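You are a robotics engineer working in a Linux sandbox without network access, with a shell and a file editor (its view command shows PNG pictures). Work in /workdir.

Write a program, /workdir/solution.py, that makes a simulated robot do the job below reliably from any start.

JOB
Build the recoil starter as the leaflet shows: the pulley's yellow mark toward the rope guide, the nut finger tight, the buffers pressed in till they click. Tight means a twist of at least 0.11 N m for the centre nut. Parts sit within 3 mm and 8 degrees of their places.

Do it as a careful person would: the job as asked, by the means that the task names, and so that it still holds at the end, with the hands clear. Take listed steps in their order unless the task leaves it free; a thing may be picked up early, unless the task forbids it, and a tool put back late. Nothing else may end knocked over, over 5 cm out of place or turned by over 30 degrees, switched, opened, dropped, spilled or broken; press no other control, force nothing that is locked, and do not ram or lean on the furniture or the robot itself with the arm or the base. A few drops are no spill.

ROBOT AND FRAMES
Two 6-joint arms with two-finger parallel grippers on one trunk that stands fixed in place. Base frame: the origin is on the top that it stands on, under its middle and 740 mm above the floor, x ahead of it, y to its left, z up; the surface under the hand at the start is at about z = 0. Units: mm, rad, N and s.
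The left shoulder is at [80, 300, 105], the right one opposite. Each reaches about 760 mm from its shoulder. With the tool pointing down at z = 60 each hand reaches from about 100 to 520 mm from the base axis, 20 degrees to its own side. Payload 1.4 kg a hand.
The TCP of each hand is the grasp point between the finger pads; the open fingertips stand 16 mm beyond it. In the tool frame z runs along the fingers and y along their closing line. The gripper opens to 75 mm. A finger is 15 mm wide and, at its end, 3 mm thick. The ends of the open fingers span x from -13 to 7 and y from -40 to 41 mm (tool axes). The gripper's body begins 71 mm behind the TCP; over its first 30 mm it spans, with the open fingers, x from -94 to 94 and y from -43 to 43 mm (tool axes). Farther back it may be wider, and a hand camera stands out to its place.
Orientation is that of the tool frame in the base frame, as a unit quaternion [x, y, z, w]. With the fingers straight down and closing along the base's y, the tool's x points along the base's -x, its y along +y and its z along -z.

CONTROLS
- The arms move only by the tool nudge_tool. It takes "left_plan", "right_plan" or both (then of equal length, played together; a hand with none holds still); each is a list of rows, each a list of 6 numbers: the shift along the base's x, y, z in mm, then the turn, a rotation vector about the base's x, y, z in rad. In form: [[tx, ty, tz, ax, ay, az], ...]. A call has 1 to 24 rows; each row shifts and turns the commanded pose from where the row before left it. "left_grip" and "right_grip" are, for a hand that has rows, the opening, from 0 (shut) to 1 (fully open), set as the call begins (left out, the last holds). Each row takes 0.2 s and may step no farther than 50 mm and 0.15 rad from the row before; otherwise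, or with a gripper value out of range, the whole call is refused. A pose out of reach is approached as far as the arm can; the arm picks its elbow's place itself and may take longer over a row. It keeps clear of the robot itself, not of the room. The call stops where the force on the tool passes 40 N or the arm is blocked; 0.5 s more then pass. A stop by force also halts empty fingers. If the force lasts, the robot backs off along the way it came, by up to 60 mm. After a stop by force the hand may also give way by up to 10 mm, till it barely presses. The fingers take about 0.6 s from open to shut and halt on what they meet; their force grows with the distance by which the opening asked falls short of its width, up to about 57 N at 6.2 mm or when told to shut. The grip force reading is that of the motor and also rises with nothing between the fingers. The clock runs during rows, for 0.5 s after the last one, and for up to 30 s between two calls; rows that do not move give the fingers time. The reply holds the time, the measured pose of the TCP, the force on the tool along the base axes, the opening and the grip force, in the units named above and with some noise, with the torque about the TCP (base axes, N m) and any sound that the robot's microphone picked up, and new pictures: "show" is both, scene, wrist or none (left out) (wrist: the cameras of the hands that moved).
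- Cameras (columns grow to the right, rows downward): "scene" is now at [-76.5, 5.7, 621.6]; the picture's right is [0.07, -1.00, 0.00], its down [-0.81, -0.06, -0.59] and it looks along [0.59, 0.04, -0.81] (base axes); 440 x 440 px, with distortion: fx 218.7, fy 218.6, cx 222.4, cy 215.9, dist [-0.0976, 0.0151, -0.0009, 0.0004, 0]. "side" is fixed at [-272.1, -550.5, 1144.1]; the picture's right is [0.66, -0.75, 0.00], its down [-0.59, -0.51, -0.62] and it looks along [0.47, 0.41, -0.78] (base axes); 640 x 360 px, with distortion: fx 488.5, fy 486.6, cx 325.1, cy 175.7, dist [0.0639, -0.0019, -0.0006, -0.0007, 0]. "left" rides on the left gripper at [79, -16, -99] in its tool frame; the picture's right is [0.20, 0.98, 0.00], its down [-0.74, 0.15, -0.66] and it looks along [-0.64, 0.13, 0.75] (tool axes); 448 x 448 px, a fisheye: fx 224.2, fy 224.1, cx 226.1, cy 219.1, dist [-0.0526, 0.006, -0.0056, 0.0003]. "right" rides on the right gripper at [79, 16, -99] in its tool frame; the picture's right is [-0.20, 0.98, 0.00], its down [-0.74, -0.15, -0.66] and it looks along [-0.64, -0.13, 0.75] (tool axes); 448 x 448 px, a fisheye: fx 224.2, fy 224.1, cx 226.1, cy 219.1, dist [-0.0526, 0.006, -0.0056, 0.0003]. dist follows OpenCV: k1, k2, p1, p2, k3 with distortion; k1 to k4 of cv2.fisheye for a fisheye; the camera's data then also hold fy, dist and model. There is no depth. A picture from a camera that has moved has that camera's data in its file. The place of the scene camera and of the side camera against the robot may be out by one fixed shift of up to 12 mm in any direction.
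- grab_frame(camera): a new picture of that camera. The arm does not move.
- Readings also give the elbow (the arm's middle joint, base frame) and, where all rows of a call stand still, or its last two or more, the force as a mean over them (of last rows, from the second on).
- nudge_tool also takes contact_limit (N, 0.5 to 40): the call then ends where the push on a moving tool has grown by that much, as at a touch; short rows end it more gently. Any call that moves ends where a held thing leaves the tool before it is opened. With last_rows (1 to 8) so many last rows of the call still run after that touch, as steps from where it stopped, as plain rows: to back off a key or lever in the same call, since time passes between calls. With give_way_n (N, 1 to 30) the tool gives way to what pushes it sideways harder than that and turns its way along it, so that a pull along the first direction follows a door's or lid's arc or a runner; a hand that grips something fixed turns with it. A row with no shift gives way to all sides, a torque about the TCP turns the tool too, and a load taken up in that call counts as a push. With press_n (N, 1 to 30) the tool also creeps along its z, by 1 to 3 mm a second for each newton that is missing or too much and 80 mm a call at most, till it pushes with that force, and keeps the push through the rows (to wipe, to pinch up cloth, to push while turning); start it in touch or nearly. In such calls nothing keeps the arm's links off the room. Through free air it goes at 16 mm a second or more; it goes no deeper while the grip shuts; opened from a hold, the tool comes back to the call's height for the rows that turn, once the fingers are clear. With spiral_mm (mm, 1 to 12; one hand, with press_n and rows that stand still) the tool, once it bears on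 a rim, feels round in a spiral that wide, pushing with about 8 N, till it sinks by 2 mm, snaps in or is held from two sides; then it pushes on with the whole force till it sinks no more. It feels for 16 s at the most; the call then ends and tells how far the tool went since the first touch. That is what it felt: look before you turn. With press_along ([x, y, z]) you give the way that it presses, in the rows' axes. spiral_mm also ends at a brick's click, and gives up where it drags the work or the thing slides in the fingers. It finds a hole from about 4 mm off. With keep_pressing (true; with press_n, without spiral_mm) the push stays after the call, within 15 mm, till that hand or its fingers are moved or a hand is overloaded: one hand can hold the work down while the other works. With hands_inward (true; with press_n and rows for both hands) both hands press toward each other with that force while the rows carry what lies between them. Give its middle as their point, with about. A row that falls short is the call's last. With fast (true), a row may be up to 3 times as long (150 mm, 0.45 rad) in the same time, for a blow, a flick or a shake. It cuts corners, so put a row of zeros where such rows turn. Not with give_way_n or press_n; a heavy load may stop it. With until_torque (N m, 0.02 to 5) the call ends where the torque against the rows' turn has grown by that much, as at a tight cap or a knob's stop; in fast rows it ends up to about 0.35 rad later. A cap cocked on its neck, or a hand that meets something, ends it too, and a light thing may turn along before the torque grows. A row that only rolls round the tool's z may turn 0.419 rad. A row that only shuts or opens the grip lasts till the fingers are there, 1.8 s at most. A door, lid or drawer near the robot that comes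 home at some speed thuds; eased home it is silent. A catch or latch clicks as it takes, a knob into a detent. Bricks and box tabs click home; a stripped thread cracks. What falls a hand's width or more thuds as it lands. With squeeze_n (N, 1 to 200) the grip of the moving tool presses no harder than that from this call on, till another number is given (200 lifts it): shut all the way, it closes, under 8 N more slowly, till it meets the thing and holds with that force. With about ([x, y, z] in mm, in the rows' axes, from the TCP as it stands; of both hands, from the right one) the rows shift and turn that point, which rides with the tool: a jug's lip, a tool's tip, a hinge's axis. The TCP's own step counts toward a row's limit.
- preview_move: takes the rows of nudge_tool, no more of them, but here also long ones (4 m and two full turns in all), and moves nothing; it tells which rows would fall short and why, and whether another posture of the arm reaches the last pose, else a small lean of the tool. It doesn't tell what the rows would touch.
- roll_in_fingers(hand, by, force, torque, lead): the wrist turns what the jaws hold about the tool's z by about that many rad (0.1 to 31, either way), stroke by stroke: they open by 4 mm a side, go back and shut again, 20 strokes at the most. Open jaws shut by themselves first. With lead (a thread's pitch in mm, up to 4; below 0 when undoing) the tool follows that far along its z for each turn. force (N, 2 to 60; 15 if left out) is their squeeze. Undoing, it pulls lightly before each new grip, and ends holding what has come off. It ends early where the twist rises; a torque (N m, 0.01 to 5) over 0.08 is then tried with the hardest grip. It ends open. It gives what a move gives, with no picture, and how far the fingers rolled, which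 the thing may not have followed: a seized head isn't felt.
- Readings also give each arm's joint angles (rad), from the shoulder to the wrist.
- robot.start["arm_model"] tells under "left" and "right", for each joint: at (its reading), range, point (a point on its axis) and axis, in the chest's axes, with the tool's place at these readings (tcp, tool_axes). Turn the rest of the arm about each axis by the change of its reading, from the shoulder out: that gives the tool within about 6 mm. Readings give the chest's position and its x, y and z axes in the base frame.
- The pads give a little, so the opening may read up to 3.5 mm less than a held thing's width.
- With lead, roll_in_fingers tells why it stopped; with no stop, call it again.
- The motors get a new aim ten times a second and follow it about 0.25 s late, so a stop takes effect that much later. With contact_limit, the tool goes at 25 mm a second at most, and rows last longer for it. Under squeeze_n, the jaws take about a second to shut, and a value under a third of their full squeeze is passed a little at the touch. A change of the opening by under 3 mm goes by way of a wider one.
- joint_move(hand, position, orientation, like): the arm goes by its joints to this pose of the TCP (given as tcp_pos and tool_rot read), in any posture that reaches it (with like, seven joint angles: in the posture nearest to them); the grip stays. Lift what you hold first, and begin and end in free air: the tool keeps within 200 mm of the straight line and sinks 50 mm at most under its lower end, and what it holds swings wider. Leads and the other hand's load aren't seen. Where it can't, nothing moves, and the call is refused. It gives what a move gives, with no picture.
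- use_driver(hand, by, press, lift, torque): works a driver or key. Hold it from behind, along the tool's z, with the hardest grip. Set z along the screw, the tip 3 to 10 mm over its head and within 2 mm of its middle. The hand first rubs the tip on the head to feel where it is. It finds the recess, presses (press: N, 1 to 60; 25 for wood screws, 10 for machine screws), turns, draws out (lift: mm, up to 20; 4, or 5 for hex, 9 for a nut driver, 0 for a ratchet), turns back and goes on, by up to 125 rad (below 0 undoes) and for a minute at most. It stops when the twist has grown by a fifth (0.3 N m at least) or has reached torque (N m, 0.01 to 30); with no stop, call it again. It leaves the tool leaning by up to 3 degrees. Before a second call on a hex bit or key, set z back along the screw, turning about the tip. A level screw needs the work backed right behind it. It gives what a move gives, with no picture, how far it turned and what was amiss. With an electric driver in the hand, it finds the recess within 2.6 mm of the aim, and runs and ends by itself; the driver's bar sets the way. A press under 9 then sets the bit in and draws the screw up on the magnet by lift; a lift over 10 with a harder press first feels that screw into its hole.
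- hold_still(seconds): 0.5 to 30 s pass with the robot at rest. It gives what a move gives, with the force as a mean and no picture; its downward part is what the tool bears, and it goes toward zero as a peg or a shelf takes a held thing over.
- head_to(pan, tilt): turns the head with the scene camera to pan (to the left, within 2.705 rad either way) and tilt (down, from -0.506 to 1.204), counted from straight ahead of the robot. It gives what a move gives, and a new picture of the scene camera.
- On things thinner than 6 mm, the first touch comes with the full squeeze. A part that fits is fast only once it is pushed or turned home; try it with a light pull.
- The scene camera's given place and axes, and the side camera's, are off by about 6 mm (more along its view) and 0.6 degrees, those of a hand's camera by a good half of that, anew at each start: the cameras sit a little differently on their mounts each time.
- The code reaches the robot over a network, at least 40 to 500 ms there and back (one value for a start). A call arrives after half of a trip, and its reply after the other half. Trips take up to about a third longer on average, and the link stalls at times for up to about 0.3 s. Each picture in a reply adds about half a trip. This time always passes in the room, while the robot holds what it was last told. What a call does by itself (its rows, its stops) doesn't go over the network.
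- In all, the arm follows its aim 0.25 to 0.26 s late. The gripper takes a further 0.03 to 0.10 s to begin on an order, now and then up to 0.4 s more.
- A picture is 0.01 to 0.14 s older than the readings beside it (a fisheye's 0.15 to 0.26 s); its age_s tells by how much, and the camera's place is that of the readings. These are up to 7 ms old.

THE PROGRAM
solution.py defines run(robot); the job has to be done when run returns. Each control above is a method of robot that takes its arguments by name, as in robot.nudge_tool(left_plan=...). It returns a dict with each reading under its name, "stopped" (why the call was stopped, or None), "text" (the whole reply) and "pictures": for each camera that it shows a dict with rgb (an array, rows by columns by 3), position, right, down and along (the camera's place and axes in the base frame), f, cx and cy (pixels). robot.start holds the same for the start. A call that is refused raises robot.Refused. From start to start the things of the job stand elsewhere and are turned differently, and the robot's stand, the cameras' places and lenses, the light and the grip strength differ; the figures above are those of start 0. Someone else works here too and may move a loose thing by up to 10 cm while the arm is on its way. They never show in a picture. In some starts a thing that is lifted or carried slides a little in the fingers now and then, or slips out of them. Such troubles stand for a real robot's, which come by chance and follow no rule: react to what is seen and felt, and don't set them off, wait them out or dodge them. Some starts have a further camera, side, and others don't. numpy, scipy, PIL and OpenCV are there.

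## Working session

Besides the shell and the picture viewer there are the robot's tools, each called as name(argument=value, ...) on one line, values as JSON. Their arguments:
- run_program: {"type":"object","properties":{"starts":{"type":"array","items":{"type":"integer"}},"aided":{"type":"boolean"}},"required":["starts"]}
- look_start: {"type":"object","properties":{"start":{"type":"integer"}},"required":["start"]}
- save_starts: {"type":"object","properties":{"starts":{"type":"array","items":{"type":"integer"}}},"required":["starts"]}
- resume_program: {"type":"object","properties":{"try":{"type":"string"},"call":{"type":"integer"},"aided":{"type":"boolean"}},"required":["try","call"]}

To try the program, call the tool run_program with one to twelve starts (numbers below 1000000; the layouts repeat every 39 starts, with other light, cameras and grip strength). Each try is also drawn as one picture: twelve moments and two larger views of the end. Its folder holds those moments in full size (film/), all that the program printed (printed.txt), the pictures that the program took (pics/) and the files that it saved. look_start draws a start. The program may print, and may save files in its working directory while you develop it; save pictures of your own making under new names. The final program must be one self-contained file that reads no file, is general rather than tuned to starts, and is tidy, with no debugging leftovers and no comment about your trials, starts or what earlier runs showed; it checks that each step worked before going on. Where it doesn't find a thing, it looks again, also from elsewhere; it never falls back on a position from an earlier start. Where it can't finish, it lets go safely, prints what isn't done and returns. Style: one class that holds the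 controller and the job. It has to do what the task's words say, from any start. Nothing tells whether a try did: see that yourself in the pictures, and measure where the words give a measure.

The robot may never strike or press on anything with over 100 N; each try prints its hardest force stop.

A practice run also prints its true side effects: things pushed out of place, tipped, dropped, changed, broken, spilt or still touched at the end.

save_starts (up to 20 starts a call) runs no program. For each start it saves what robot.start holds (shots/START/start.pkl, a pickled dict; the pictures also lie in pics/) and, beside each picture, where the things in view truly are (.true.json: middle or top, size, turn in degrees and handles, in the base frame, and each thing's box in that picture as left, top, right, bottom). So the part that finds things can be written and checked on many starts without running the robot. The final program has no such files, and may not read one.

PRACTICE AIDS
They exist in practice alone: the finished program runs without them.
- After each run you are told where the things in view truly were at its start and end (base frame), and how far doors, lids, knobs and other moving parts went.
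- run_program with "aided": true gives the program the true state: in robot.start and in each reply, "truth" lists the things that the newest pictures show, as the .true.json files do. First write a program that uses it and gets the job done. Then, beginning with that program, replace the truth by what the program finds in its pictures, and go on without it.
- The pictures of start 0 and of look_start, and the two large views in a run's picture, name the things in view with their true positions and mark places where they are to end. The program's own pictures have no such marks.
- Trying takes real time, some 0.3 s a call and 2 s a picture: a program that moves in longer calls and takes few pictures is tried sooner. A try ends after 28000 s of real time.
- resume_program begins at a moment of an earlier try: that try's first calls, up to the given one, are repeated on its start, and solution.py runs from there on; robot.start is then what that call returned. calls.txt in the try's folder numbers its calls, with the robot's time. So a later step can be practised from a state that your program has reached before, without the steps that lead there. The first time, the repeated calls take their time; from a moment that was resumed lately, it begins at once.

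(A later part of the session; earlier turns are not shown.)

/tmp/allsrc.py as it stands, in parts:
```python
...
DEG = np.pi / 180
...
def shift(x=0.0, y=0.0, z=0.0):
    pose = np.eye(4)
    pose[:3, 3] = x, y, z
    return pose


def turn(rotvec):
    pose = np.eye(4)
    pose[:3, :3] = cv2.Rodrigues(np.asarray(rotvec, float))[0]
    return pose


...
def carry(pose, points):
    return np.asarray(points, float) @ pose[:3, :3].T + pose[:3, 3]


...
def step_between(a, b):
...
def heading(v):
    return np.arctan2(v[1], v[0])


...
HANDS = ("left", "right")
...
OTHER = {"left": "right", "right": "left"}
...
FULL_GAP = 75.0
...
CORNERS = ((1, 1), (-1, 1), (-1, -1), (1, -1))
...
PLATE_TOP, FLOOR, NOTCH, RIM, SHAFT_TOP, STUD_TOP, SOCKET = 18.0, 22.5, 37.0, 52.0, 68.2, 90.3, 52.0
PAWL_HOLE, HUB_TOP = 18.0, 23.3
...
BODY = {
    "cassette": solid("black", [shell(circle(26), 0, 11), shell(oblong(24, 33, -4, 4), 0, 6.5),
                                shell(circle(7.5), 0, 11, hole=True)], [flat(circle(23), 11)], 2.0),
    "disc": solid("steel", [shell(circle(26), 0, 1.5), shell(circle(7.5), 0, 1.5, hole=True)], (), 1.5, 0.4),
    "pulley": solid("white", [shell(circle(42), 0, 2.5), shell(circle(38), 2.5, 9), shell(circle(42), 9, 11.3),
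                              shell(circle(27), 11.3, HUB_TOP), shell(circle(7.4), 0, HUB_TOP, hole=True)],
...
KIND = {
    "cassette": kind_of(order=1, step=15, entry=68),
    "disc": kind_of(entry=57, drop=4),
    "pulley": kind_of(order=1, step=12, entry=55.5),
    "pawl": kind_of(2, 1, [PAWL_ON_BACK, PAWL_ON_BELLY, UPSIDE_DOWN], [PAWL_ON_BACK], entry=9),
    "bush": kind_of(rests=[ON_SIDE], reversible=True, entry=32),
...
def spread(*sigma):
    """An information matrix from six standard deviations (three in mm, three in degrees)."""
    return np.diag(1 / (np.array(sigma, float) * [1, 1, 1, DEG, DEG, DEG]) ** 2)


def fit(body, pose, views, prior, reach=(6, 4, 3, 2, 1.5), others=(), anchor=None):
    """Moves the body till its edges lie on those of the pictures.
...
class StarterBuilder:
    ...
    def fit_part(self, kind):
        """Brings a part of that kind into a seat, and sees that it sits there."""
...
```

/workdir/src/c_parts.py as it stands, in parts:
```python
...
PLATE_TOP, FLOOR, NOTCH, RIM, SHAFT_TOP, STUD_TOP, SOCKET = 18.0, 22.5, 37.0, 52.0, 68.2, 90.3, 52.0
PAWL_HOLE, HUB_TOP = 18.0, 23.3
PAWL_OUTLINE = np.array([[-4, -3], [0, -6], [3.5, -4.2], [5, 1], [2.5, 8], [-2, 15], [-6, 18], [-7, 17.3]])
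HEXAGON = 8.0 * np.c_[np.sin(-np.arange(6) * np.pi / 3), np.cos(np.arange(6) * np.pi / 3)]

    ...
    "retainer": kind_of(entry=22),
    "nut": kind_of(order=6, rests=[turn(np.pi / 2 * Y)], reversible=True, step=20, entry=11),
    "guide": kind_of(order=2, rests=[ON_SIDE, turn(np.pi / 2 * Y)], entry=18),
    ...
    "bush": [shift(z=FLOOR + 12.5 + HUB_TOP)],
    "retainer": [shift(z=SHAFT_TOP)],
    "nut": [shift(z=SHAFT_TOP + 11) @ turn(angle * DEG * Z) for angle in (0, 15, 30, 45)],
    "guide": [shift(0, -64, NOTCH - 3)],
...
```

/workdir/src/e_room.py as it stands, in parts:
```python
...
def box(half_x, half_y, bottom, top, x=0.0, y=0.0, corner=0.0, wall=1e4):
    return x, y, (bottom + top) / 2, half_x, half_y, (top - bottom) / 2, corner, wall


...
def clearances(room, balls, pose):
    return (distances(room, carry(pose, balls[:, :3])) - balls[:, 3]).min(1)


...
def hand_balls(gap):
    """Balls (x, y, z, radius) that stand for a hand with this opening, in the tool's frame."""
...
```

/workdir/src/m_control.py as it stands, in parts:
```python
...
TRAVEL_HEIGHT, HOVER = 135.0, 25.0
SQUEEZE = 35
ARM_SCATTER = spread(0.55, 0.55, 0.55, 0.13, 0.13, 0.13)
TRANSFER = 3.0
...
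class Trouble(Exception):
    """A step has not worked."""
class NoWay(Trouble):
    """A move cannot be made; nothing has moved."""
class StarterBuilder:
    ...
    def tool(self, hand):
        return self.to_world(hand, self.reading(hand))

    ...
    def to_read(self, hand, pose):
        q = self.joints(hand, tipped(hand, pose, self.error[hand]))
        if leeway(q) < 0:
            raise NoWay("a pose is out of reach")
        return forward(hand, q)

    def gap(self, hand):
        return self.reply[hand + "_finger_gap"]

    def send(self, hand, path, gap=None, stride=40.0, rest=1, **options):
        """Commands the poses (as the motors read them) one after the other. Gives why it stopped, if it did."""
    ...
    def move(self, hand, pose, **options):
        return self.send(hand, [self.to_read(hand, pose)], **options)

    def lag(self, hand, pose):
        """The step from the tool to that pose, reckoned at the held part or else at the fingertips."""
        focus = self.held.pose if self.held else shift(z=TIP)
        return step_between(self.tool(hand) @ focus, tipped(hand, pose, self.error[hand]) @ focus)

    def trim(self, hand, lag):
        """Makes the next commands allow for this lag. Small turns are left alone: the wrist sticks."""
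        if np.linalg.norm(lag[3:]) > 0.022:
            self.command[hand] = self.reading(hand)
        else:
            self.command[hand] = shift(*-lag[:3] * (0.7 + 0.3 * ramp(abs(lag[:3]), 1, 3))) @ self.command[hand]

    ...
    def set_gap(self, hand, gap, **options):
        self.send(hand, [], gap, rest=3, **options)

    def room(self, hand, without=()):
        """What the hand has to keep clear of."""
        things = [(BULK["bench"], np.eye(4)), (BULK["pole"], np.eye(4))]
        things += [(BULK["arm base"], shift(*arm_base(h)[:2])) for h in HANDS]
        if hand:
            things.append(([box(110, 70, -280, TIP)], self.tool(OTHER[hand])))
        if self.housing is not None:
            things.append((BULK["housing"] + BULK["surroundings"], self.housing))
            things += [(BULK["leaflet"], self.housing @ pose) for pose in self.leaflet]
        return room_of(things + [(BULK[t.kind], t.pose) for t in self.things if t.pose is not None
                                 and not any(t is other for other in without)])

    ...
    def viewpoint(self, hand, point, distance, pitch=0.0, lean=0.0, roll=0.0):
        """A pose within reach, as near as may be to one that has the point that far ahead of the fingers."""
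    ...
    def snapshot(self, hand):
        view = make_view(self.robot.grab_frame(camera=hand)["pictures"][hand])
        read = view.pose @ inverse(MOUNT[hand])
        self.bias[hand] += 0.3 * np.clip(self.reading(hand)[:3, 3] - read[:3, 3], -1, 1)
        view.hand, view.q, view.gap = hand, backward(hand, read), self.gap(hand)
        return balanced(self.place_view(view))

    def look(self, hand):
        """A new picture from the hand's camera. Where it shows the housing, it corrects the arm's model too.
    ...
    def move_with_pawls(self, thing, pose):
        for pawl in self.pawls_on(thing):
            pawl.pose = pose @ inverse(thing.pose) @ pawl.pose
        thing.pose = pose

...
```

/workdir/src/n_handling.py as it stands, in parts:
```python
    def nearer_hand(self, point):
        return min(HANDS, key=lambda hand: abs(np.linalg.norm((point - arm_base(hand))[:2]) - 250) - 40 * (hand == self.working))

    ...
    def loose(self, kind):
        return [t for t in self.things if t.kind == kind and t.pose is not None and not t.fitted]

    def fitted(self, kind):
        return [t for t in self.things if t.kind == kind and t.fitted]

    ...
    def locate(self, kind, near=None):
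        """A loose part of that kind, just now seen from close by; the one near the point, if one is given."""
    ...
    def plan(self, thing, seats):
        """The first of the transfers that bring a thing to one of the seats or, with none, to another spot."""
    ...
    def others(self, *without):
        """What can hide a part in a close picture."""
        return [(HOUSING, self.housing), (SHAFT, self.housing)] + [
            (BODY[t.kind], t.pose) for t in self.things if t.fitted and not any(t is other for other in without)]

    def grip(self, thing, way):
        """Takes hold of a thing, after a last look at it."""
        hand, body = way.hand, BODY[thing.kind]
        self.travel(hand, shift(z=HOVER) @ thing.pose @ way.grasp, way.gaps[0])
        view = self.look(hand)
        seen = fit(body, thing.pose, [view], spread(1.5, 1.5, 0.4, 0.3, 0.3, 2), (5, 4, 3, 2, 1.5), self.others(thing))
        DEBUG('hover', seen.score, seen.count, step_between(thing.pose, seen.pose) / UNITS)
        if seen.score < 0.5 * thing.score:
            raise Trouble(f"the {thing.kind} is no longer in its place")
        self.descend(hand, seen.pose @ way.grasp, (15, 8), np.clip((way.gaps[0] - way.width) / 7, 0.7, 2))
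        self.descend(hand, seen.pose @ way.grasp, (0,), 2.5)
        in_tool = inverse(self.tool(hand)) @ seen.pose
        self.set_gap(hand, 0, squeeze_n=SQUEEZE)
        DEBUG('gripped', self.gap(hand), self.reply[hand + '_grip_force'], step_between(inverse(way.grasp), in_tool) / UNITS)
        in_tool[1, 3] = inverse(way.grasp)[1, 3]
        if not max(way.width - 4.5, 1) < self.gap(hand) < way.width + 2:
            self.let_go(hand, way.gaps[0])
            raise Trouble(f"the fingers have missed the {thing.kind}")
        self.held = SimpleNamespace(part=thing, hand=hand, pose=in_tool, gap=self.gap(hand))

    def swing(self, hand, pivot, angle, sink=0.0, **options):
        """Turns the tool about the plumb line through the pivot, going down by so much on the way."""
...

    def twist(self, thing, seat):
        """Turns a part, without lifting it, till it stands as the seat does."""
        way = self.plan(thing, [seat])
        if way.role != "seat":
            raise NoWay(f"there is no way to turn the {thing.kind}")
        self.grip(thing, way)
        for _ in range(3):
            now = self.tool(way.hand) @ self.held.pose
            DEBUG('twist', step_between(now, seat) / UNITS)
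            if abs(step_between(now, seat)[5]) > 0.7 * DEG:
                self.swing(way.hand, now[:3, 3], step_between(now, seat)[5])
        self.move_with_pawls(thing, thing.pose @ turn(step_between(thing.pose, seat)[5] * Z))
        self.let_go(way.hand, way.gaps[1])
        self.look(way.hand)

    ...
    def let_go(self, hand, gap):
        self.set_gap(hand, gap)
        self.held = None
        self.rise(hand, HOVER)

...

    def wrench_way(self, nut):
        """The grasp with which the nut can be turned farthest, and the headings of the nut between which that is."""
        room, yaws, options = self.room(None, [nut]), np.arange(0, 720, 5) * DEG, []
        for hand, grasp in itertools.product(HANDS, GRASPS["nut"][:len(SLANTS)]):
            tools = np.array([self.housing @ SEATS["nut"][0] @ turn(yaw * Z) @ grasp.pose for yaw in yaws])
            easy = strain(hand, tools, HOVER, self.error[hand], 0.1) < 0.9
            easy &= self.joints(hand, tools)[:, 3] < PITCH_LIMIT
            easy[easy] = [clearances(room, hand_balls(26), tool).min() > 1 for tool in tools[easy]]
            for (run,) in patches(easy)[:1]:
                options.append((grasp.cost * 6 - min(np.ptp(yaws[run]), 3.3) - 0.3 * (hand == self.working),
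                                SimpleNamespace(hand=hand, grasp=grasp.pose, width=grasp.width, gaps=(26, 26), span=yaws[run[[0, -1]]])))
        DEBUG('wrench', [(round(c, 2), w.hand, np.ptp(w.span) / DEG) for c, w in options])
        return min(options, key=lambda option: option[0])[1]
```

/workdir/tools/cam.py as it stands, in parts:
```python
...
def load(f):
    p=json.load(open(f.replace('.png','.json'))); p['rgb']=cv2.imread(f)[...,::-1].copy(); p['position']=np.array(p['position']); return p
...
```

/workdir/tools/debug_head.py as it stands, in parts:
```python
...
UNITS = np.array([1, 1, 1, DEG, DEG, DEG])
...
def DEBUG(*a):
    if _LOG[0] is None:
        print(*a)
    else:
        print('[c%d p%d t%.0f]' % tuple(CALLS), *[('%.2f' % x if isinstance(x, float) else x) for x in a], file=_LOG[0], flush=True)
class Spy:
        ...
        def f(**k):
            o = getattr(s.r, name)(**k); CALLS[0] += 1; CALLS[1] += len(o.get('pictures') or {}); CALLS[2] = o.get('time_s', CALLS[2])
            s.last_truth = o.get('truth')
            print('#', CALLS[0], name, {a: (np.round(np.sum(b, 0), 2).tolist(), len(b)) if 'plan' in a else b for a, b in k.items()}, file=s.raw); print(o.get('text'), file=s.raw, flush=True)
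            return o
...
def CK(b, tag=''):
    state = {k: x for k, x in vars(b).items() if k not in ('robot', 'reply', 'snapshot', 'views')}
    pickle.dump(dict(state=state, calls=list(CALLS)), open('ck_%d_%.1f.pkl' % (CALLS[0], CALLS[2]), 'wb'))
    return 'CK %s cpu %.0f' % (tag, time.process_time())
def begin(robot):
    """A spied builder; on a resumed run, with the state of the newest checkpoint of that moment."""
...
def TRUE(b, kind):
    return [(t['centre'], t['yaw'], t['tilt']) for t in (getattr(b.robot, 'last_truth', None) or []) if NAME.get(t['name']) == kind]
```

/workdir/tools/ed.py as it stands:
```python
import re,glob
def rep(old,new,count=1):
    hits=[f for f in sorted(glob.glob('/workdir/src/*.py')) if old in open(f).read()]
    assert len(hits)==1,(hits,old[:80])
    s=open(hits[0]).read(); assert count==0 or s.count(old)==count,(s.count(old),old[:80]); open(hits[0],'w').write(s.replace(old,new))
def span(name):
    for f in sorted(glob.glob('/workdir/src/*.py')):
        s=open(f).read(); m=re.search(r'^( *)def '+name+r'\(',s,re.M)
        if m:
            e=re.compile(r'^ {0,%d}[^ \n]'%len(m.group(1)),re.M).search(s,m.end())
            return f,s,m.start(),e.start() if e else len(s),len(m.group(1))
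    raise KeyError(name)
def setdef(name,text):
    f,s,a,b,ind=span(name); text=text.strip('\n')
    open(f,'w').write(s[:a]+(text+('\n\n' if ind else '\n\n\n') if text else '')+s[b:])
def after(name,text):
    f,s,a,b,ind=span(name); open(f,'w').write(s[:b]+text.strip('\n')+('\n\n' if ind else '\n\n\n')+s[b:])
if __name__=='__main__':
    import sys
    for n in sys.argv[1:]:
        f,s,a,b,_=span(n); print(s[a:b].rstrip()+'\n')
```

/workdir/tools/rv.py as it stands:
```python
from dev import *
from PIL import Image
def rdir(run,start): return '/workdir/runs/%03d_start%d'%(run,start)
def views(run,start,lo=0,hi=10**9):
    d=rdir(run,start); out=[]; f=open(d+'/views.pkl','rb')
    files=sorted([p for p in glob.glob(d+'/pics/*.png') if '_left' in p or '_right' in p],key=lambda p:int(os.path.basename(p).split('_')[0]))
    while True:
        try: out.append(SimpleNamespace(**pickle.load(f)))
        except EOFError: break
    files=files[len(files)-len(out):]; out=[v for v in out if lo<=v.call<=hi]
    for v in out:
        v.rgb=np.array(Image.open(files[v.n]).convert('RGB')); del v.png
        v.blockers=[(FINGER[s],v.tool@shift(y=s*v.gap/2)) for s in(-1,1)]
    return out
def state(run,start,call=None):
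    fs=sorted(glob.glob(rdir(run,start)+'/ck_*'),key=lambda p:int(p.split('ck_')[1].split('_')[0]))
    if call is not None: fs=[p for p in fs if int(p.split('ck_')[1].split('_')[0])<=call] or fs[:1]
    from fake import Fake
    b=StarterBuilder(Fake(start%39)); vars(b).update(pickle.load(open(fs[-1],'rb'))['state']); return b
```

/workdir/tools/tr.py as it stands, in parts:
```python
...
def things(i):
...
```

resume_program(try="025_start0", call=600, aided=true)

```text
start 0: the program ran to its end; ended at 1293 s after 82 calls; force stops 0; side effects: none; picture: runs/026_start0/film.png
truly, at the start (base frame, mm): spring cassette middle [176.0, 130.0, 6.0], turned -106.0 degrees; spring cover disc middle [292.0, 203.0, 19.0], turned -60.0 degrees; rope pulley middle [407.0, 304.0, 13.0], turned 180.0 degrees; pawl middle [208.0, 5.0, 4.0], turned -99.0 degrees; pawl middle [173.0, -7.0, 4.0], turned 96.0 degrees; friction bush middle [490.0, 20.0, 5.0], turned 124.0 degrees; pawl retainer middle [290.0, 344.0, 6.0], turned 61.0 degrees; rope guide middle [432.0, 173.0, 9.0], turned -143.0 degrees; air baffle middle [439.0, -154.0, 8.0], turned -81.0 degrees; centre nut middle [380.0, -323.0, 6.0], turned -130.0 degrees; corner buffer middle [443.0, 36.0, 11.0], turned 110.0 degrees; corner buffer middle [359.0, -116.0, 9.0], turned -29.0 degrees; corner buffer middle [508.0, 82.0, 11.0], turned 66.0 degrees; corner buffer middle [433.0, -21.0, 11.0], turned 104.0 degrees; shim board middle [292.0, 203.0, 9.0], turned -60.0 degrees; starter parts board middle [249.0, -227.0, 12.0], turned -95.0 degrees
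truly, at the end (base frame, mm): rope pulley middle [340.0, 40.0, 48.0], turned -90.0 degrees; pawl middle [333.0, 57.0, 58.0], turned 93.0 degrees; pawl middle [345.0, 24.0, 58.0], turned -84.0 degrees; friction bush middle [340.0, 40.0, 62.0], turned 128.0 degrees; pawl retainer middle [341.0, 40.0, 73.0], turned -90.0 degrees; rope guide middle [432.0, 173.0, 9.0], turned -143.0 degrees; air baffle middle [439.0, -154.0, 8.0], turned -81.0 degrees; centre nut middle [340.0, 40.0, 85.0], turned 6.0 degrees; corner buffer middle [443.0, 36.0, 11.0], turned 110.0 degrees; corner buffer middle [359.0, -116.0, 9.0], turned -29.0 degrees; corner buffer middle [508.0, 82.0, 11.0], turned 66.0 degrees; corner buffer middle [433.0, -21.0, 11.0], turned 104.0 degrees; shim board middle [292.0, 203.0, 9.0], turned -60.0 degrees; starter leaflet middle [639.0, 40.0, 133.0], turned -90.0 degrees; starter parts board middle [249.0, -227.0, 12.0], turned -95.0 degrees
```

```bash
cd /workdir; W=230 ./lg 26 0 | grep -v 'CK'; grep -i 'sound\|click\|crack' runs/026_start0/raw.txt | head
```

```text
[c600] resumed 1092.40
[c600] wrench [((0.7),'left',(20.000000000000004)),((-0.09),'left',(20.000000000000004)),((-2.01),'left',(130)),((-1.57),'left',(149.99999999999997)),((-0.25),'left',(149.99999999999997)),((0.49),'right',(15.000000000000009)),((-0
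[c601] push 0 post [101.8 2.98 -13.12 105.46] lag [-0.5 0.58 -2.16 0.29 0.64 0.18] gap 13.10 [0.07,-0.03,0] [0.3,-1.4,0.2]
[c602] turn None post [101.73 8.18 0.88 -2.52] lag [-0.44 -1.09 -2.47 0.56 0.46 -0.65] gap 13.30 [-0.11,-0.04,0.02] [0.6,1.1,2.7]
[c605] [([340,40,90],16,0)] [([340,40,48],-90,0)] [([340,39,73],28,0)]
[c607] turn None post [98.18 6.15 -1.76 -5.74] lag [ 2.42 0.04 0.61 0.14 -1.11 -0.6 ] gap 13.90 [0.06,0.16,0.05] [-1.9,-4.5,-0.3]
[c611] turn None post [96.88 6.23 -2.09 -6.72] lag [-0.5 -0.24 1.42 0.1 -0.9 -0.13] gap 13.70 [0.16,0,0] [-4.5,-4.9,0.9]
[c614] [([340,40,90],133,0)] [([340,40,48],-90,0)] [([341,40,73],32,0)]
[c616] turn None post [95.46 6.14 -1.77 -6.55] lag [ 0.39 0.46 2.36 -0.03 -1.2 -0.47] gap 13.70 [0.04,0.07,0.03] [-0.7,-0.9,0.3]
[c620] turn None post [95.63 6.07 -1.91 -7.16] lag [ 0.98 -0.63 1.65 0.04 -1.18 -0.46] gap 13.70 [0.02,0.08,0.06] [2.4,3.7,-0.1]
[c623] [([340,40,89],-108,0)] [([340,40,48],-90,0)] [([341,40,73],37,0)]
[c625] turn None post [95.78 6.21 -2.13 -7.63] lag [-0.05 0.15 1.04 0.03 -0.94 -0.18] gap 13.80 [0.08,-0.01,0.04] [-0.2,-0.3,-0.2]
[c629] turn stopped in row 4 (right hand): the held thing left the tool; the commanded pose is now the measured one post [97.74 1.38 6.83 91.69] lag [0. 0. 0. 0. 0. 0.] gap 15.10 [0.01,0,-0.04] [0,1.4,0.7]
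[c632] [([340,40,89],133,0)] [([340,40,48],-90,0)] [([340,39,73],-38,0)]
[c634] turn None post [96.62 6.69 -2.43 -8.16] lag [-0.59 -1.02 0.64 -0.24 0.04 -0.27] gap 14.10 [0.01,0.04,0.04] [-0.9,-0.8,-0.3]
[c638] turn None post [96.15 6.88 -2.55 -8.45] lag [-0.61 -1.3 0.64 -0.34 0.24 -0.51] gap 13.80 [0.03,0.08,-0.01] [1.4,0.2,-0.3]
[c641] [([340,40,88],-109,0)] [([340,40,48],-90,0)] [([340,40,73],-37,0)]
[c643] turn None post [95.48 6.71 -2.62 -8.86] lag [ 0.04 -1.2 0.79 -0.21 0.15 -0.53] gap 13.60 [0.1,0.12,0.04] [0.9,0.1,-0.2]
[c647] turn None post [96.49 6.74 -2.81 -9.6 ] lag [ 0.52 -0.87 -0.71 -0.18 0.28 -0.49] gap 14.00 [0.15,0.13,-0.02] [1,-0.2,0.4]
[c650] [([340,40,87],10,0)] [([340,40,48],-90,0)] [([341,40,73],-32,0)]
[c652] turn None post [ 95.99 6.56 -2.88 -10.36] lag [ 0.29 -0.41 -0.73 -0.09 0.18 -0.29] gap 13.90 [0.15,0.06,0.01] [-2.8,-3.9,-0.8]
[c656] turn None post [ 95.58 6.52 -2.73 -10.53] lag [-0.33 -1.3 -0.83 -0.17 0.02 -0.48] gap 13.80 [0.17,0.08,-0.02] [0.6,-0.5,0.7]
[c659] [([340,40,87],129,0)] [([340,40,48],-90,0)] [([341,40,73],-41,0)]
[c661] turn None post [ 95.43 6.73 -3.03 -11.1 ] lag [ 0.03 -1.1 -1.14 -0.21 0.36 -0.59] gap 13.90 [0.06,0.11,-0.01] [1,0.7,2.6]
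[c665] turn stopped in row 3 (right hand): the held thing left the tool; the commanded pose is now the measured one post [97.42 1.19 6.55 94.85] lag [0. 0. 0. 0. 0. 0.] gap 13.90 [-0.05,0.08,-0.01] [-1.1,-1.3,-1.9]
[c668] [([340,40,86],-1,0)] [([340,40,48],-90,0)] [([341,40,73],-51,0)]
[c670] turn None post [ 96.17 6.75 -3.22 -11.96] lag [-0.69 -1.14 0.78 -0.17 0.38 -0.32] gap 13.50 [0.05,0.12,0.01] [2.3,1.5,0.8]
[c674] turn None post [ 95.27 6.71 -3.06 -12.04] lag [-0.7 -1.03 1.18 -0.25 0.22 -0.41] gap 13.80 [0.11,0.03,-0.01] [-0.7,-1.4,-0.4]
[c677] [([340,40,86],127,0)] [([340,40,48],-90,0)] [([341,40,73],-59,0)]
[c679] turn None post [ 95.54 6.96 -3.1 -12.28] lag [ 0.03 -0.72 0.47 -0.45 0.39 -0.63] gap 13.80 [0.05,0.1,0.04] [1,0.3,0.2]
```

```bash
cd /workdir; cat > /tmp/e.py <<'E'
from ed import *
setdef('swing','''
    def swing(self, hand, pose, grasp, angle, **options):
        """Takes the tool round the axis of a part that stands in that pose."""
        angles = np.linspace(0, angle, int(abs(angle) / 0.14) + 2)[1:]
        return self.send(hand, [self.to_read(hand, pose @ turn(a * Z) @ grasp) for a in angles], **options)
''')
setdef('twist','''
    def twist(self, thing, seat):
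        """Turns a part, without lifting it, till it stands as the seat does."""
        way = self.plan(thing, [seat])
        if way.role != "seat":
            raise NoWay(f"there is no way to turn the {thing.kind}")
        pose = self.grip(thing, way)
        angle = step_between(thing.pose, seat)[5]
        self.swing(way.hand, pose, way.grasp, angle)
        self.move_with_pawls(thing, thing.pose @ turn(angle * Z))
        self.let_go(way.hand, way.gaps[1])
        self.look(way.hand)
''')
rep('''        self.held = SimpleNamespace(part=thing, hand=hand, pose=in_tool, gap=self.gap(hand))
''','''        self.held = SimpleNamespace(part=thing, hand=hand, pose=in_tool, gap=self.gap(hand))
        return seen.pose
''')
rep('"""Takes hold of a thing, after a last look at it."""','"""Takes hold of a thing. Gives the pose in which a last look has shown it."""')
rep('''        seen = fit(body, thing.pose, [view], spread(1.5, 1.5, 0.4, 0.3, 0.3, 2), (5, 4, 3, 2, 1.5), self.others(thing))
''','''        seen = max((fit(body, shift(x, y) @ thing.pose, [view], spread(2, 2, 0.3, 0.3, 0.3, 2), (5, 4, 3, 2, 1.5),
                        self.others(thing), thing.pose) for x, y in [(0, 0), *2 * np.array(CORNERS)]), key=lambda f: f.score)
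''')
after('wrench_way','''
    def tighten(self, nut):
        """Runs the nut down its thread, stroke by stroke, till it twice holds against the twist."""
        way = self.wrench_way(nut)
        hand, (end, start) = way.hand, way.span
        flats = heading(nut.pose[:, 0]) - heading(self.housing[:, 0])
        yaw, height = start - (start - flats) % FLAT, min(carry(nut.pose, BODY["nut"].corners)[:, 2].min() - NUT_SEAT, THREAD)

        def standing():
            return self.housing @ shift(z=NUT_SEAT + max(height, 0)) @ turn(yaw * Z)

        nut.pose, firm = standing(), 0
        offset = shift(*(self.grip(nut, way) - nut.pose)[:2, 3])
        while height > -THREAD:
            before = self.tool(hand)
            stopped = self.swing(hand, offset @ standing(), way.grasp, end - yaw, until_torque=TIGHT)
            turned = step_between(turn((end - yaw) / 2 * Z) @ before, self.tool(hand))[5] + (end - yaw) / 2
            DEBUG('stroke', stopped, turned / DEG, height, 'gap', self.gap(hand), self.reply[hand + '_torque'], self.reply[hand + '_wrist_force'], self.lag(hand, offset @ standing() @ turn(turned * Z) @ way.grasp) / UNITS)
            yaw, height = yaw + turned, height + LEAD * min(turned, -0.5) / (2 * np.pi)
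            firm = (firm + 1) * bool(stopped and "torque" in stopped)
            if firm == 4:
                self.let_go(hand, way.gaps[1])
                return
            self.set_gap(hand, way.gaps[0])
            DEBUG(self.snapshot(hand) and TRUE(self, 'nut'), TRUE(self, 'retainer'))
            back = (start - yaw + 0.05) // FLAT * FLAT
            self.swing(hand, offset @ standing(), way.grasp, back)
            yaw += back
            self.trim(hand, self.lag(hand, offset @ standing() @ way.grasp))
            self.move(hand, offset @ standing() @ way.grasp, gap=0, rest=5, squeeze_n=20)
        raise Trouble("the nut does not get tight")
''')
rep('''PAWL_HOLE, HUB_TOP = 18.0, 23.3
''','''PAWL_HOLE, HUB_TOP = 18.0, 23.3
NUT_SEAT, THREAD, LEAD, FLAT = 78.6, 6.5, 1.0, np.pi / 3
''')
rep('''SQUEEZE = 35
''','''SQUEEZE, TIGHT = 35, 0.2
''')
rep('''"retainer": [shift(z=SHAFT_TOP)],''','''"retainer": [shift(z=NUT_SEAT - 11)],''')
rep('''[shift(z=SHAFT_TOP + 11) @ turn''','''[shift(z=NUT_SEAT + THREAD) @ turn''')
rep("step=20, entry=11)","step=20, entry=5.5)")
E
./py /tmp/e.py; cat > mains/t5.py <<'E'
def run(robot):
    R, b, resumed = begin(robot); b.calibrated = resumed
    try:
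        nut = b.loose('nut')[0]; nut.pose = b.housing @ shift(z=NUT_SEAT)
        nut = b.locate('nut'); b.tighten(nut); nut.fitted = True; DEBUG(CK(b))
        for kind in ('guide', 'baffle', 'buffer'):
            while len(b.fitted(kind)) < KIND[kind].count: b.fit_part(kind)
    except Exception: print(traceback.format_exc()[-400:])
E
ls runs/026_start0 | grep ck_ | tail -2;  CK="26:0:682" ./build mains/t5.py
```

```text
ck_677_1278.4.pkl
ck_682_1292.8.pkl
1826 solution.py
```

resume_program(try="026_start0", call=682, aided=true)

```text
start 0: the program ran to its end; ended at 1293 s after 0 calls; force stops 0; side effects: none; picture: runs/027_start0/film.png
truly, at the start (base frame, mm): spring cassette middle [176.0, 130.0, 6.0], turned -106.0 degrees; spring cover disc middle [292.0, 203.0, 19.0], turned -60.0 degrees; rope pulley middle [407.0, 304.0, 13.0], turned 180.0 degrees; pawl middle [208.0, 5.0, 4.0], turned -99.0 degrees; pawl middle [173.0, -7.0, 4.0], turned 96.0 degrees; friction bush middle [490.0, 20.0, 5.0], turned 124.0 degrees; pawl retainer middle [290.0, 344.0, 6.0], turned 61.0 degrees; rope guide middle [432.0, 173.0, 9.0], turned -143.0 degrees; air baffle middle [439.0, -154.0, 8.0], turned -81.0 degrees; centre nut middle [380.0, -323.0, 6.0], turned -130.0 degrees; corner buffer middle [443.0, 36.0, 11.0], turned 110.0 degrees; corner buffer middle [359.0, -116.0, 9.0], turned -29.0 degrees; corner buffer middle [508.0, 82.0, 11.0], turned 66.0 degrees; corner buffer middle [433.0, -21.0, 11.0], turned 104.0 degrees; shim board middle [292.0, 203.0, 9.0], turned -60.0 degrees; starter parts board middle [249.0, -227.0, 12.0], turned -95.0 degrees
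truly, at the end (base frame, mm): rope pulley middle [340.0, 40.0, 48.0], turned -90.0 degrees; pawl retainer middle [341.0, 40.0, 73.0], turned -90.0 degrees; rope guide middle [432.0, 173.0, 9.0], turned -143.0 degrees; air baffle middle [439.0, -154.0, 8.0], turned -81.0 degrees; centre nut middle [340.0, 40.0, 85.0], turned 6.0 degrees; corner buffer middle [443.0, 36.0, 11.0], turned 110.0 degrees; corner buffer middle [359.0, -116.0, 9.0], turned -29.0 degrees; corner buffer middle [508.0, 82.0, 11.0], turned 66.0 degrees; corner buffer middle [433.0, -21.0, 11.0], turned 104.0 degrees; shim board middle [292.0, 203.0, 9.0], turned -60.0 degrees; starter leaflet middle [639.0, 40.0, 133.0], turned -90.0 degrees; starter parts board middle [249.0, -227.0, 12.0], turned -95.0 degrees
Traceback (most recent call last):
  File "solution.py", line 1822, in run
    nut = b.locate('nut'); b.tighten(nut); nut.fitted = True; DEBUG(CK(b))
  File "solution.py", line 1493, in locate
    raise Trouble(f"no {kind} is to be found")
<run_path>.Trouble: no nut is to be found
```

```bash
cd /workdir; W=260 ./lg 27 0 | grep -v '] pulley\|lower\|CK' | head -70; grep -i 'sound\|click\|crack' runs/027_start0/raw.txt | head
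```

```text
[c682] resumed 1292.80
```

```bash
cd /workdir; cat tools/fake.py; cat > /tmp/f.py <<'E'
from rv import *
b=state(26,0); print(b.working, b.command['right'], np.linalg.det(b.command['right'][:3,:3]))
print([ (t.kind, None if t.pose is None else t.pose[:3,3]) for t in b.things])
E
./py /tmp/f.py; tail -22 runs/026_start0/raw.txt | grep right
```

```text
from dev import *
class Fake:
    class Refused(Exception): pass
    def __init__(s,i): s.start=pickle.load(open(f'/workdir/shots/{i}/start.pkl','rb')); s.r=dict(s.start); s.n=0
    def nudge_tool(s,**k):
        for h in HANDS:
            T=shift(*s.r[h+'_tcp_pos']); T[:3,:3]=Rotation.from_quat(s.r[h+'_tool_rot']).as_matrix()
            for r in k.get(h+'_plan',[]): T=stepped(T,np.array(r)); s.n+=1; assert leeway(backward(h,T))>0
            s.r[h+'_tcp_pos']=T[:3,3].tolist(); s.r[h+'_tool_rot']=Rotation.from_matrix(T[:3,:3]).as_quat().tolist()
        s.r['stopped']=None; return s.r
right [[  0.91  -0.41  -0.06 354.34]
 [ -0.4   -0.91   0.11  44.14]
 [ -0.1   -0.08  -0.99 125.61]
 [  0.     0.     0.     1.  ]] 0.9999999999999997
[('cassette', array([353.82,  36.13,  22.17])), ('disc', array([353.42,  35.74,  37.45])), ('pulley', array([353.69,  36.38,  35.  ])), ('pawl', array([353.53,  18.38,  58.3 ])), ('pawl', array([353.84,  54.38,  58.3 ])), ('bush', array([353.83,  35.99,  58.3 ])), ('retainer', array([353.83,  35.99,  68.2 ])), ('nut', array([ 390.86, -326.45,   -0.77])), ('guide', array([447.5 , 167.59,  -0.73])), ('baffle', array([ 451.07, -160.35,   -1.3 ])), ('buffer', array([523.89,  75.93,  -1.79])), ('buffer', array([444.55, -24.95,   0.98])), ('buffer', array([456.26,  30.22,  -0.35])), ('buffer', None), ('shim board', array([306.63, 196.95,   1.78])), ('parts board', array([ 259.84, -230.22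,   -0.65]))]
right_tcp_pos: [355.0, 45.1, 124.7]
right_tool_rot: [0.976, -0.208, -0.043, -0.045]
right_wrist_force: [0.2, 0.3, -0.6]
right_torque: [0.0, 0.0, 0.05]
right_finger_gap: 23.7
right_grip_force: 0.0
right_joint angles: [0.915, 0.686, 0.0, 0.89, 1.522, 1.454, -1.806]
right_elbow: [174.5, -151.6, 307.6]
right joints allow a turn about the tool's z of: [0.175, -0.175]
```

```bash
cd /workdir; python3 - <<'E'
s=open('tools/rv.py').read()
s=s.replace("vars(b).update(pickle.load(open(fs[-1],'rb'))['state']); return b","""vars(b).update(pickle.load(open(fs[-1],'rb'))['state'])
    for h in HANDS: b.robot.r[h+'_tcp_pos']=b.command[h][:3,3]+b.bias[h]; b.robot.r[h+'_tool_rot']=Rotation.from_matrix(b.command[h][:3,:3]).as_quat()
    b.reply=b.robot.r; return b""")
open('tools/rv.py','w').write(s)
E
cat > /tmp/f.py <<'E'
from rv import *
b=state(26,0); p=carry(b.housing,[0,0,85]); h=b.nearer_hand(p); print(h)
pose=b.viewpoint(h,p,50,0.1,0,0.9); print(clearances(b.room(h), hand_balls(FULL_GAP), pose).min())
E
./py /tmp/f.py
```

```text
left
-86.0671815100963
```

```bash
cd /workdir; cat > /tmp/e.py <<'E'
from ed import *
rep('''        if hand:
            things.append(([box(110''','''        if hand and self.working != OTHER[hand]:
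            things.append(([box(110''')
E
./py /tmp/e.py; CK="26:0:682" ./build mains/t5.py
```

```text
1826 solution.py
```

resume_program(try="026_start0", call=682, aided=true)

```text
start 0: the program ran to its end; ended at 1726 s after 215 calls; force stops 0; side effects: recoil nut is still touched; picture: runs/028_start0/film.png
truly, at the start (base frame, mm): spring cassette middle [176.0, 130.0, 6.0], turned -106.0 degrees; spring cover disc middle [292.0, 203.0, 19.0], turned -60.0 degrees; rope pulley middle [407.0, 304.0, 13.0], turned 180.0 degrees; pawl middle [208.0, 5.0, 4.0], turned -99.0 degrees; pawl middle [173.0, -7.0, 4.0], turned 96.0 degrees; friction bush middle [490.0, 20.0, 5.0], turned 124.0 degrees; pawl retainer middle [290.0, 344.0, 6.0], turned 61.0 degrees; rope guide middle [432.0, 173.0, 9.0], turned -143.0 degrees; air baffle middle [439.0, -154.0, 8.0], turned -81.0 degrees; centre nut middle [380.0, -323.0, 6.0], turned -130.0 degrees; corner buffer middle [443.0, 36.0, 11.0], turned 110.0 degrees; corner buffer middle [359.0, -116.0, 9.0], turned -29.0 degrees; corner buffer middle [508.0, 82.0, 11.0], turned 66.0 degrees; corner buffer middle [433.0, -21.0, 11.0], turned 104.0 degrees; shim board middle [292.0, 203.0, 9.0], turned -60.0 degrees; starter parts board middle [249.0, -227.0, 12.0], turned -95.0 degrees
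truly, at the end (base frame, mm): rope pulley middle [340.0, 40.0, 48.0], turned -90.0 degrees; pawl middle [333.0, 57.0, 58.0], turned 93.0 degrees; pawl retainer middle [341.0, 40.0, 73.0], turned -93.0 degrees; rope guide middle [432.0, 173.0, 9.0], turned -143.0 degrees; air baffle middle [439.0, -154.0, 8.0], turned -81.0 degrees; centre nut middle [340.0, 40.0, 85.0], turned 105.0 degrees; corner buffer middle [443.0, 36.0, 11.0], turned 110.0 degrees; corner buffer middle [359.0, -116.0, 9.0], turned -29.0 degrees; corner buffer middle [508.0, 82.0, 11.0], turned 66.0 degrees; corner buffer middle [433.0, -21.0, 11.0], turned 104.0 degrees; cylinder barrel middle [255.0, -428.0, 30.0], turned -90.0 degrees; shim board middle [292.0, 203.0, 9.0], turned -60.0 degrees; new piston middle [250.0, -520.0, 18.0], turned -90.0 degrees; pin rest middle [245.0, -592.0, 6.0], turned -90.0 degrees; starter parts board middle [249.0, -227.0, 12.0], turned -95.0 degrees; cylinder head middle [345.0, -515.0, 11.0], turned -90.0 degrees
Traceback (most recent call last):
  File "solution.py", line 1822, in run
    nut = b.locate('nut'); b.tighten(nut); nut.fitted = True; DEBUG(CK(b))
                           ~~~~~~~~~^^^^^
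  File "solution.py", line 1738, in tighten
    raise Trouble("the nut does not get tight")
<run_path>.Trouble: the nut does not get tight
```

```bash
cd /workdir; W=260 ./lg 28 0 | grep -v '] pulley\|lower\|CK' | sed 's/; the commanded pose is now the measured one//' | head -70; grep -i 'sound\|click\|crack' runs/028_start0/raw.txt | head
```

```text
[c682] resumed 1292.80
[c690] located nut 0.56 [353.28 35.91 85.49] tilt 3.03 [([340,40,85],6,0)]
[c690] wrench [((0.4),'left',(20.000000000000004)),((-0.3),'left',(15.000000000000009)),((-2.04),'left',(115.00000000000001)),((-1.78),'left',(144.99999999999997)),((-0.55),'left',(149.99999999999997)),((0.88),'right',(10.000000000000014)),((0.18),'right',(5.0
[c692] hover 0.69 87 [ 0.67 0.84 -0.01 0.02 -0.01 -1.26]
[c697] gripped 13.30 33.80 [ 0.53 -0.29 -0.65 0.29 -0.46 -0.07]
[c698] stroke None -71.45 0.48 gap 13.30 [-0.1,-0.08,0] [-0.8,-0.3,-0.3] [1.06 1.93 1.59 0.12 0.03 1.52]
[c700] [([340,40,85],-65,0)] [([341,40,73],-90,0)]
[c703] stroke None -61.10 0.29 gap 13.40 [0.05,0.01,0.03] [-0.5,0.1,-0.4] [ 0.87 0.37 0.28 0.11 -0.14 0.19]
[c705] [([340,40,85],-125,0)] [([341,40,73],-90,0)]
[c708] stroke None -59.98 0.12 gap 13.60 [0.04,-0.01,0.04] [-1.3,0,0.9] [ 0.8 0.71 -0.2 0.12 0.04 0.43]
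[c710] [([340,40,85],175,0)] [([341,40,73],-90,0)]
[c713] stroke stopped in row 9 (left hand): the torque grew by the amount asked -58.25 -0.05 gap 13.70 [-0.03,-0.02,0.06] [0.9,-0.6,0.8] [ 1.6 1.38 -0.29 -0.02 -0.02 0.56]
[c715] [([340,40,85],119,0)] [([341,40,73],-90,0)]
[c718] stroke None -61.38 -0.21 gap 13.60 [0.04,0.14,0.1] [0,-0.2,-0.5] [ 0.97 -0.04 -0.46 0.11 -0.35 0.19]
[c720] [([340,40,85],116,0)] [([341,40,73],-90,0)]
[c723] stroke None -60.24 -0.38 gap 13.20 [-0.05,0.01,0.05] [-0.6,-0.5,-0.3] [ 0.37 5.72 -0.55 1.24 -0.03 0.35]
[c725] [([340,40,85],116,0)] [([341,40,73],-90,0)]
[c728] stroke None -59.88 -0.55 gap 13.40 [-0.02,0.04,0.05] [-0.2,0.3,-0.1] [ 0.69 1.9 -0.5 0.6 -0.16 0.46]
[c730] [([340,40,85],115,0)] [([341,40,73],-90,0)]
[c733] stroke None -60.29 -0.72 gap 13.10 [-0.02,0,0.06] [-2.3,0.2,-0.5] [ 0.59 5.92 -1.98 1.16 -0.09 0.35]
[c735] [([340,40,85],115,0)] [([341,40,73],-90,0)]
[c738] stroke None -59.52 -0.88 gap 13.20 [-0.03,-0.05,0.02] [-1.2,1.1,1] [ 1.17 -3.71 -3.3 -0.77 -0.2 0.54]
[c740] [([340,40,85],114,0)] [([341,40,73],-91,0)]
[c743] stroke stopped in row 3 (left hand): the torque grew by the amount asked -3.64 -1.05 gap 13.80 [-0.04,0.07,0.05] [0.2,0.4,0.1] [-0.12 2. 0.58 0.17 -0.22 0.55]
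[c745] [([340,40,85],114,0)] [([341,40,73],-91,0)]
[c748] stroke stopped in row 14 (left hand): the held thing left the tool -94.10 -1.13 gap 0.20 [-0.03,0.01,0] [-2.3,1.8,-1.1] [-4.44 14.67 -1.83 3.39 0.9 0.55]
[c750] [([340,40,85],113,0)] [([341,40,73],-91,0)]
[c753] stroke None -83.00 -1.39 gap 13.60 [-0.02,0.05,-0.01] [0,0.2,0.1] [ 0.43 1.85 1.56 0.2 0.24 -0.14]
[c755] [([340,40,85],113,0)] [([341,40,73],-91,0)]
[c758] stroke stopped in row 3 (left hand): the torque grew by the amount asked -6.72 -1.62 gap 13.90 [-0.02,0.06,0.09] [-0.3,-0.1,0.6] [ 1.28 0.86 -1.09 -0.22 -0.5 -0.11]
[c760] [([340,40,85],113,0)] [([341,40,73],-91,0)]
[c763] stroke stopped in row 15 (left hand): the held thing left the tool -96.78 -1.70 gap 0.00 [-0.04,0,-0.02] [-1.2,1.3,-1] [-2.21 18.48 -2.82 3.75 0.91 0.38]
[c765] [([340,40,85],112,0)] [([341,40,73],-91,0)]
[c768] stroke stopped in row 6 (left hand): the torque grew by the amount asked -26.08 -1.97 gap 13.90 [-0.02,0.03,0.08] [-0.7,-1.5,0.2] [-0.39 1.93 -1.19 -0.07 -0.98 -0.21]
[c770] [([340,40,85],112,0)] [([341,40,73],-91,0)]
[c773] stroke stopped in row 15 (left hand): the held thing left the tool -103.79 -2.05 gap 0.20 [-0.02,0,-0.04] [-0.7,-1.3,0.2] [ 0.56 18.43 -0.81 3.82 -0.02 0.54]
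[c775] [([340,40,85],111,0)] [([341,40,73],-91,0)]
[c778] stroke stopped in row 4 (left hand): the torque grew by the amount asked -15.92 -2.34 gap 13.60 [-0.02,0,0.08] [0.4,0.8,-0.3] [-0.05 2.04 -0.76 0.14 -0.46 0.07]
[c780] [([340,40,85],111,0)] [([341,40,73],-91,0)]
[c783] stroke stopped in row 13 (left hand): the held thing left the tool -86.54 -2.42 gap 0.00 [-0.04,0.02,-0.01] [0.1,0,-0.6] [-5.81 17.78 -0.95 3.81 1.45 0.28]
[c785] [([340,40,85],111,0)] [([341,40,73],-92,0)]
[c788] stroke stopped in row 6 (left hand): the torque grew by the amount asked -32.76 -2.66 gap 13.80 [0.02,0.04,0.05] [1.4,-0.7,0.7] [ 0.18 2.36 -1.06 0.16 -0.63 0.15]
[c790] [([340,40,85],111,0)] [([341,40,73],-92,0)]
[c793] stroke stopped in row 13 (left hand): the held thing left the tool -92.76 -2.75 gap 0.00 [-0.05,-0.02,0.01] [0.2,-0.5,0.3] [-4.31 17.59 -3.4 3.67 1.12 0.55]
[c795] [([340,40,85],110,0)] [([341,40,73],-92,0)]
[c798] stroke None -78.48 -3.01 gap 13.80 [-0.03,-0.01,-0.06] [0.5,0,-0.4] [ 0.93 -1.03 -0.44 -1.17 -0.13 0.02]
[c800] [([340,40,85],110,0)] [([341,40,73],-92,0)]
[c803] stroke stopped in row 3 (left hand): the torque grew by the amount asked -11.62 -3.22 gap 13.80 [0.02,0.01,0.09] [-0.1,0.4,0.3] [ 0.73 1.42 -1.04 -0.25 -1.02 0.03]
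[c805] [([340,40,85],110,0)] [([341,40,73],-92,0)]
[c808] stroke stopped in row 13 (left hand): the held thing left the tool -85.13 -3.30 gap 0.20 [-0.04,-0.02,0.02] [0.3,0.6,-0.7] [-4.66 17.88 -2.19 3.56 1.4 0.35]
[c810] [([340,40,85],109,0)] [([341,40,73],-92,0)]
[c813] stroke stopped in row 7 (left hand): the torque grew by the amount asked -34.78 -3.54 gap 13.50 [-0.01,0,0.05] [0.2,1.3,0.2] [-0.68 1.87 -0.57 0.44 -0.96 -0.32]
[c815] [([340,40,85],109,0)] [([341,40,73],-92,0)]
[c818] stroke stopped in row 13 (left hand): the held thing left the tool -91.71 -3.64 gap 0.20 [0,0.04,-0.05] [0.1,-0.1,-0.6] [-2.49 17.99 -2.35 3.45 0.71 0.66]
[c820] [([340,40,85],109,0)] [([341,40,73],-92,0)]
[c823] stroke stopped in row 6 (left hand): the torque grew by the amount asked -33.63 -3.89 gap 14.40 [-0.02,0,0.02] [-0.1,0.6,-0.2] [ 0.06 1.69 -0.49 -0.07 -0.78 -0.44]
[c825] [([340,40,85],109,0)] [([341,40,73],-92,0)]
[c828] stroke stopped in row 13 (left hand): the held thing left the tool -94.68 -3.99 gap 0.00 [-0.08,-0.01,-0.07] [3,-2.2,1.5] [ 0.69 20.4 -1.83 4.57 0.05 0.53]
[c830] [([340,40,85],108,0)] [([341,40,73],-92,0)]
[c833] stroke None -68.65 -4.25 gap 13.90 [-0.02,-0.02,-0.01] [1.6,-1,0.6] [ 0.32 0.23 0.75 0.57 -0.45 -0. ]
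[c835] [([340,40,85],108,0)] [([341,40,73],-92,0)]
[c838] stroke stopped in row 4 (left hand): the torque grew by the amount asked -11.33 -4.44 gap 13.90 [0.01,-0.09,0.11] [-0.8,0.3,1.5] [ 0.38 0.4 0.07 0.47 -0.44 0.16]
[c840] [([340,40,85],108,0)] [([341,40,73],-92,0)]
[c843] stroke stopped in row 13 (left hand): the held thing left the tool -86.12 -4.52 gap 0.10 [-0.04,-0.02,-0.03] [-2.4,2.5,-1] [-2.78 16.51 -0.93 3.28 0.96 0.4 ]
[c845] [([340,40,85],108,0)] [([341,40,73],-92,0)]
[c848] stroke stopped in row 7 (left hand): the torque grew by the amount asked -33.91 -4.76 gap 13.60 [0.05,0.01,0.04] [2.7,-2.4,0.4] [-0.95 1.79 -0.89 0.37 -0.41 0.01]
[c850] [([340,40,85],107,0)] [([341,40,73],-92,0)]
[c853] stroke stopped in row 13 (left hand): the held thing left the tool -97.04 -4.85 gap 0.00 [-0.01,-0.03,0] [0.8,-1.3,0.8] [-1.25 19.03 -1.81 4.27 0.43 0.66]
[c855] [([340,40,85],107,0)] [([341,40,73],-93,0)]
[c858] stroke None -70.88 -5.12 gap 14.10 [-0.01,-0.03,-0.02] [-0.4,0.1,0.8] [ 0.74 -0.12 0.77 0.2 0. -0.15]
```

```bash
cd /workdir; cat > mains/t6.py <<'E'
def run(robot):
    R, b, resumed = begin(robot); b.calibrated = resumed
    try:
        nut = b.loose('nut')[0]; nut.pose = b.housing @ shift(z=NUT_SEAT)
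        nut = b.locate('nut'); way = b.wrench_way(nut); h, (end, start) = way.hand, way.span
        flats = heading(nut.pose[:, 0]) - heading(b.housing[:, 0]); yaw = start - (start - flats) % FLAT
        nut.pose = b.housing @ shift(z=NUT_SEAT) @ turn(yaw * Z); P = b.grip(nut, way); P = shift(*(P - nut.pose)[:2, 3]) @ nut.pose
        for k in range(3):
            b.swing(h, P, way.grasp, -FLAT); b.set_gap(h, 26); b.swing(h, P @ turn(-FLAT * Z), way.grasp, FLAT)
            b.trim(h, b.lag(h, P @ way.grasp)); b.move(h, P @ way.grasp, gap=0, rest=5, squeeze_n=200)
        for a in [20, 35, 45] + list(range(50, 112, 3)):
            st = b.move(h, P @ turn(-a * DEG * Z) @ way.grasp, rest=1); T = [b.reply[h + '_torque']]
            for k in range(2): b.send(h, [], rest=1); T.append(b.reply[h + '_torque'])
            DEBUG(a, st, 'gap', b.gap(h), b.reply[h + '_grip_force'], np.mean(T, 0), b.lag(h, P @ turn(-a * DEG * Z) @ way.grasp) / UNITS, b.snapshot(h) and TRUE(b, 'nut')[0][1])
    except Exception: print(traceback.format_exc()[-400:])
E
CK="26:0:682" ./build mains/t6.py
```

```text
1833 solution.py
```

resume_program(try="026_start0", call=682, aided=true)

```text
start 0: the program ran to its end; ended at 1436 s after 122 calls; force stops 0; side effects: recoil nut is still touched; picture: runs/029_start0/film.png
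truly, at the start (base frame, mm): spring cassette middle [176.0, 130.0, 6.0], turned -106.0 degrees; spring cover disc middle [292.0, 203.0, 19.0], turned -60.0 degrees; rope pulley middle [407.0, 304.0, 13.0], turned 180.0 degrees; pawl middle [208.0, 5.0, 4.0], turned -99.0 degrees; pawl middle [173.0, -7.0, 4.0], turned 96.0 degrees; friction bush middle [490.0, 20.0, 5.0], turned 124.0 degrees; pawl retainer middle [290.0, 344.0, 6.0], turned 61.0 degrees; rope guide middle [432.0, 173.0, 9.0], turned -143.0 degrees; air baffle middle [439.0, -154.0, 8.0], turned -81.0 degrees; centre nut middle [380.0, -323.0, 6.0], turned -130.0 degrees; corner buffer middle [443.0, 36.0, 11.0], turned 110.0 degrees; corner buffer middle [359.0, -116.0, 9.0], turned -29.0 degrees; corner buffer middle [508.0, 82.0, 11.0], turned 66.0 degrees; corner buffer middle [433.0, -21.0, 11.0], turned 104.0 degrees; shim board middle [292.0, 203.0, 9.0], turned -60.0 degrees; starter parts board middle [249.0, -227.0, 12.0], turned -95.0 degrees
truly, at the end (base frame, mm): rope pulley middle [340.0, 40.0, 48.0], turned -90.0 degrees; pawl middle [333.0, 57.0, 58.0], turned 93.0 degrees; pawl retainer middle [341.0, 40.0, 73.0], turned -94.0 degrees; rope guide middle [432.0, 173.0, 9.0], turned -143.0 degrees; air baffle middle [439.0, -154.0, 8.0], turned -81.0 degrees; centre nut middle [340.0, 40.0, 85.0], turned 88.0 degrees; corner buffer middle [443.0, 36.0, 11.0], turned 110.0 degrees; corner buffer middle [359.0, -116.0, 9.0], turned -29.0 degrees; corner buffer middle [508.0, 82.0, 11.0], turned 66.0 degrees; corner buffer middle [433.0, -21.0, 11.0], turned 104.0 degrees; cylinder barrel middle [255.0, -428.0, 30.0], turned -90.0 degrees; shim board middle [292.0, 203.0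, 9.0], turned -60.0 degrees; new piston middle [250.0, -520.0, 18.0], turned -90.0 degrees; pin rest middle [245.0, -592.0, 6.0], turned -90.0 degrees; starter parts board middle [249.0, -227.0, 12.0], turned -95.0 degrees; cylinder head middle [345.0, -515.0, 11.0], turned -90.0 degrees
```

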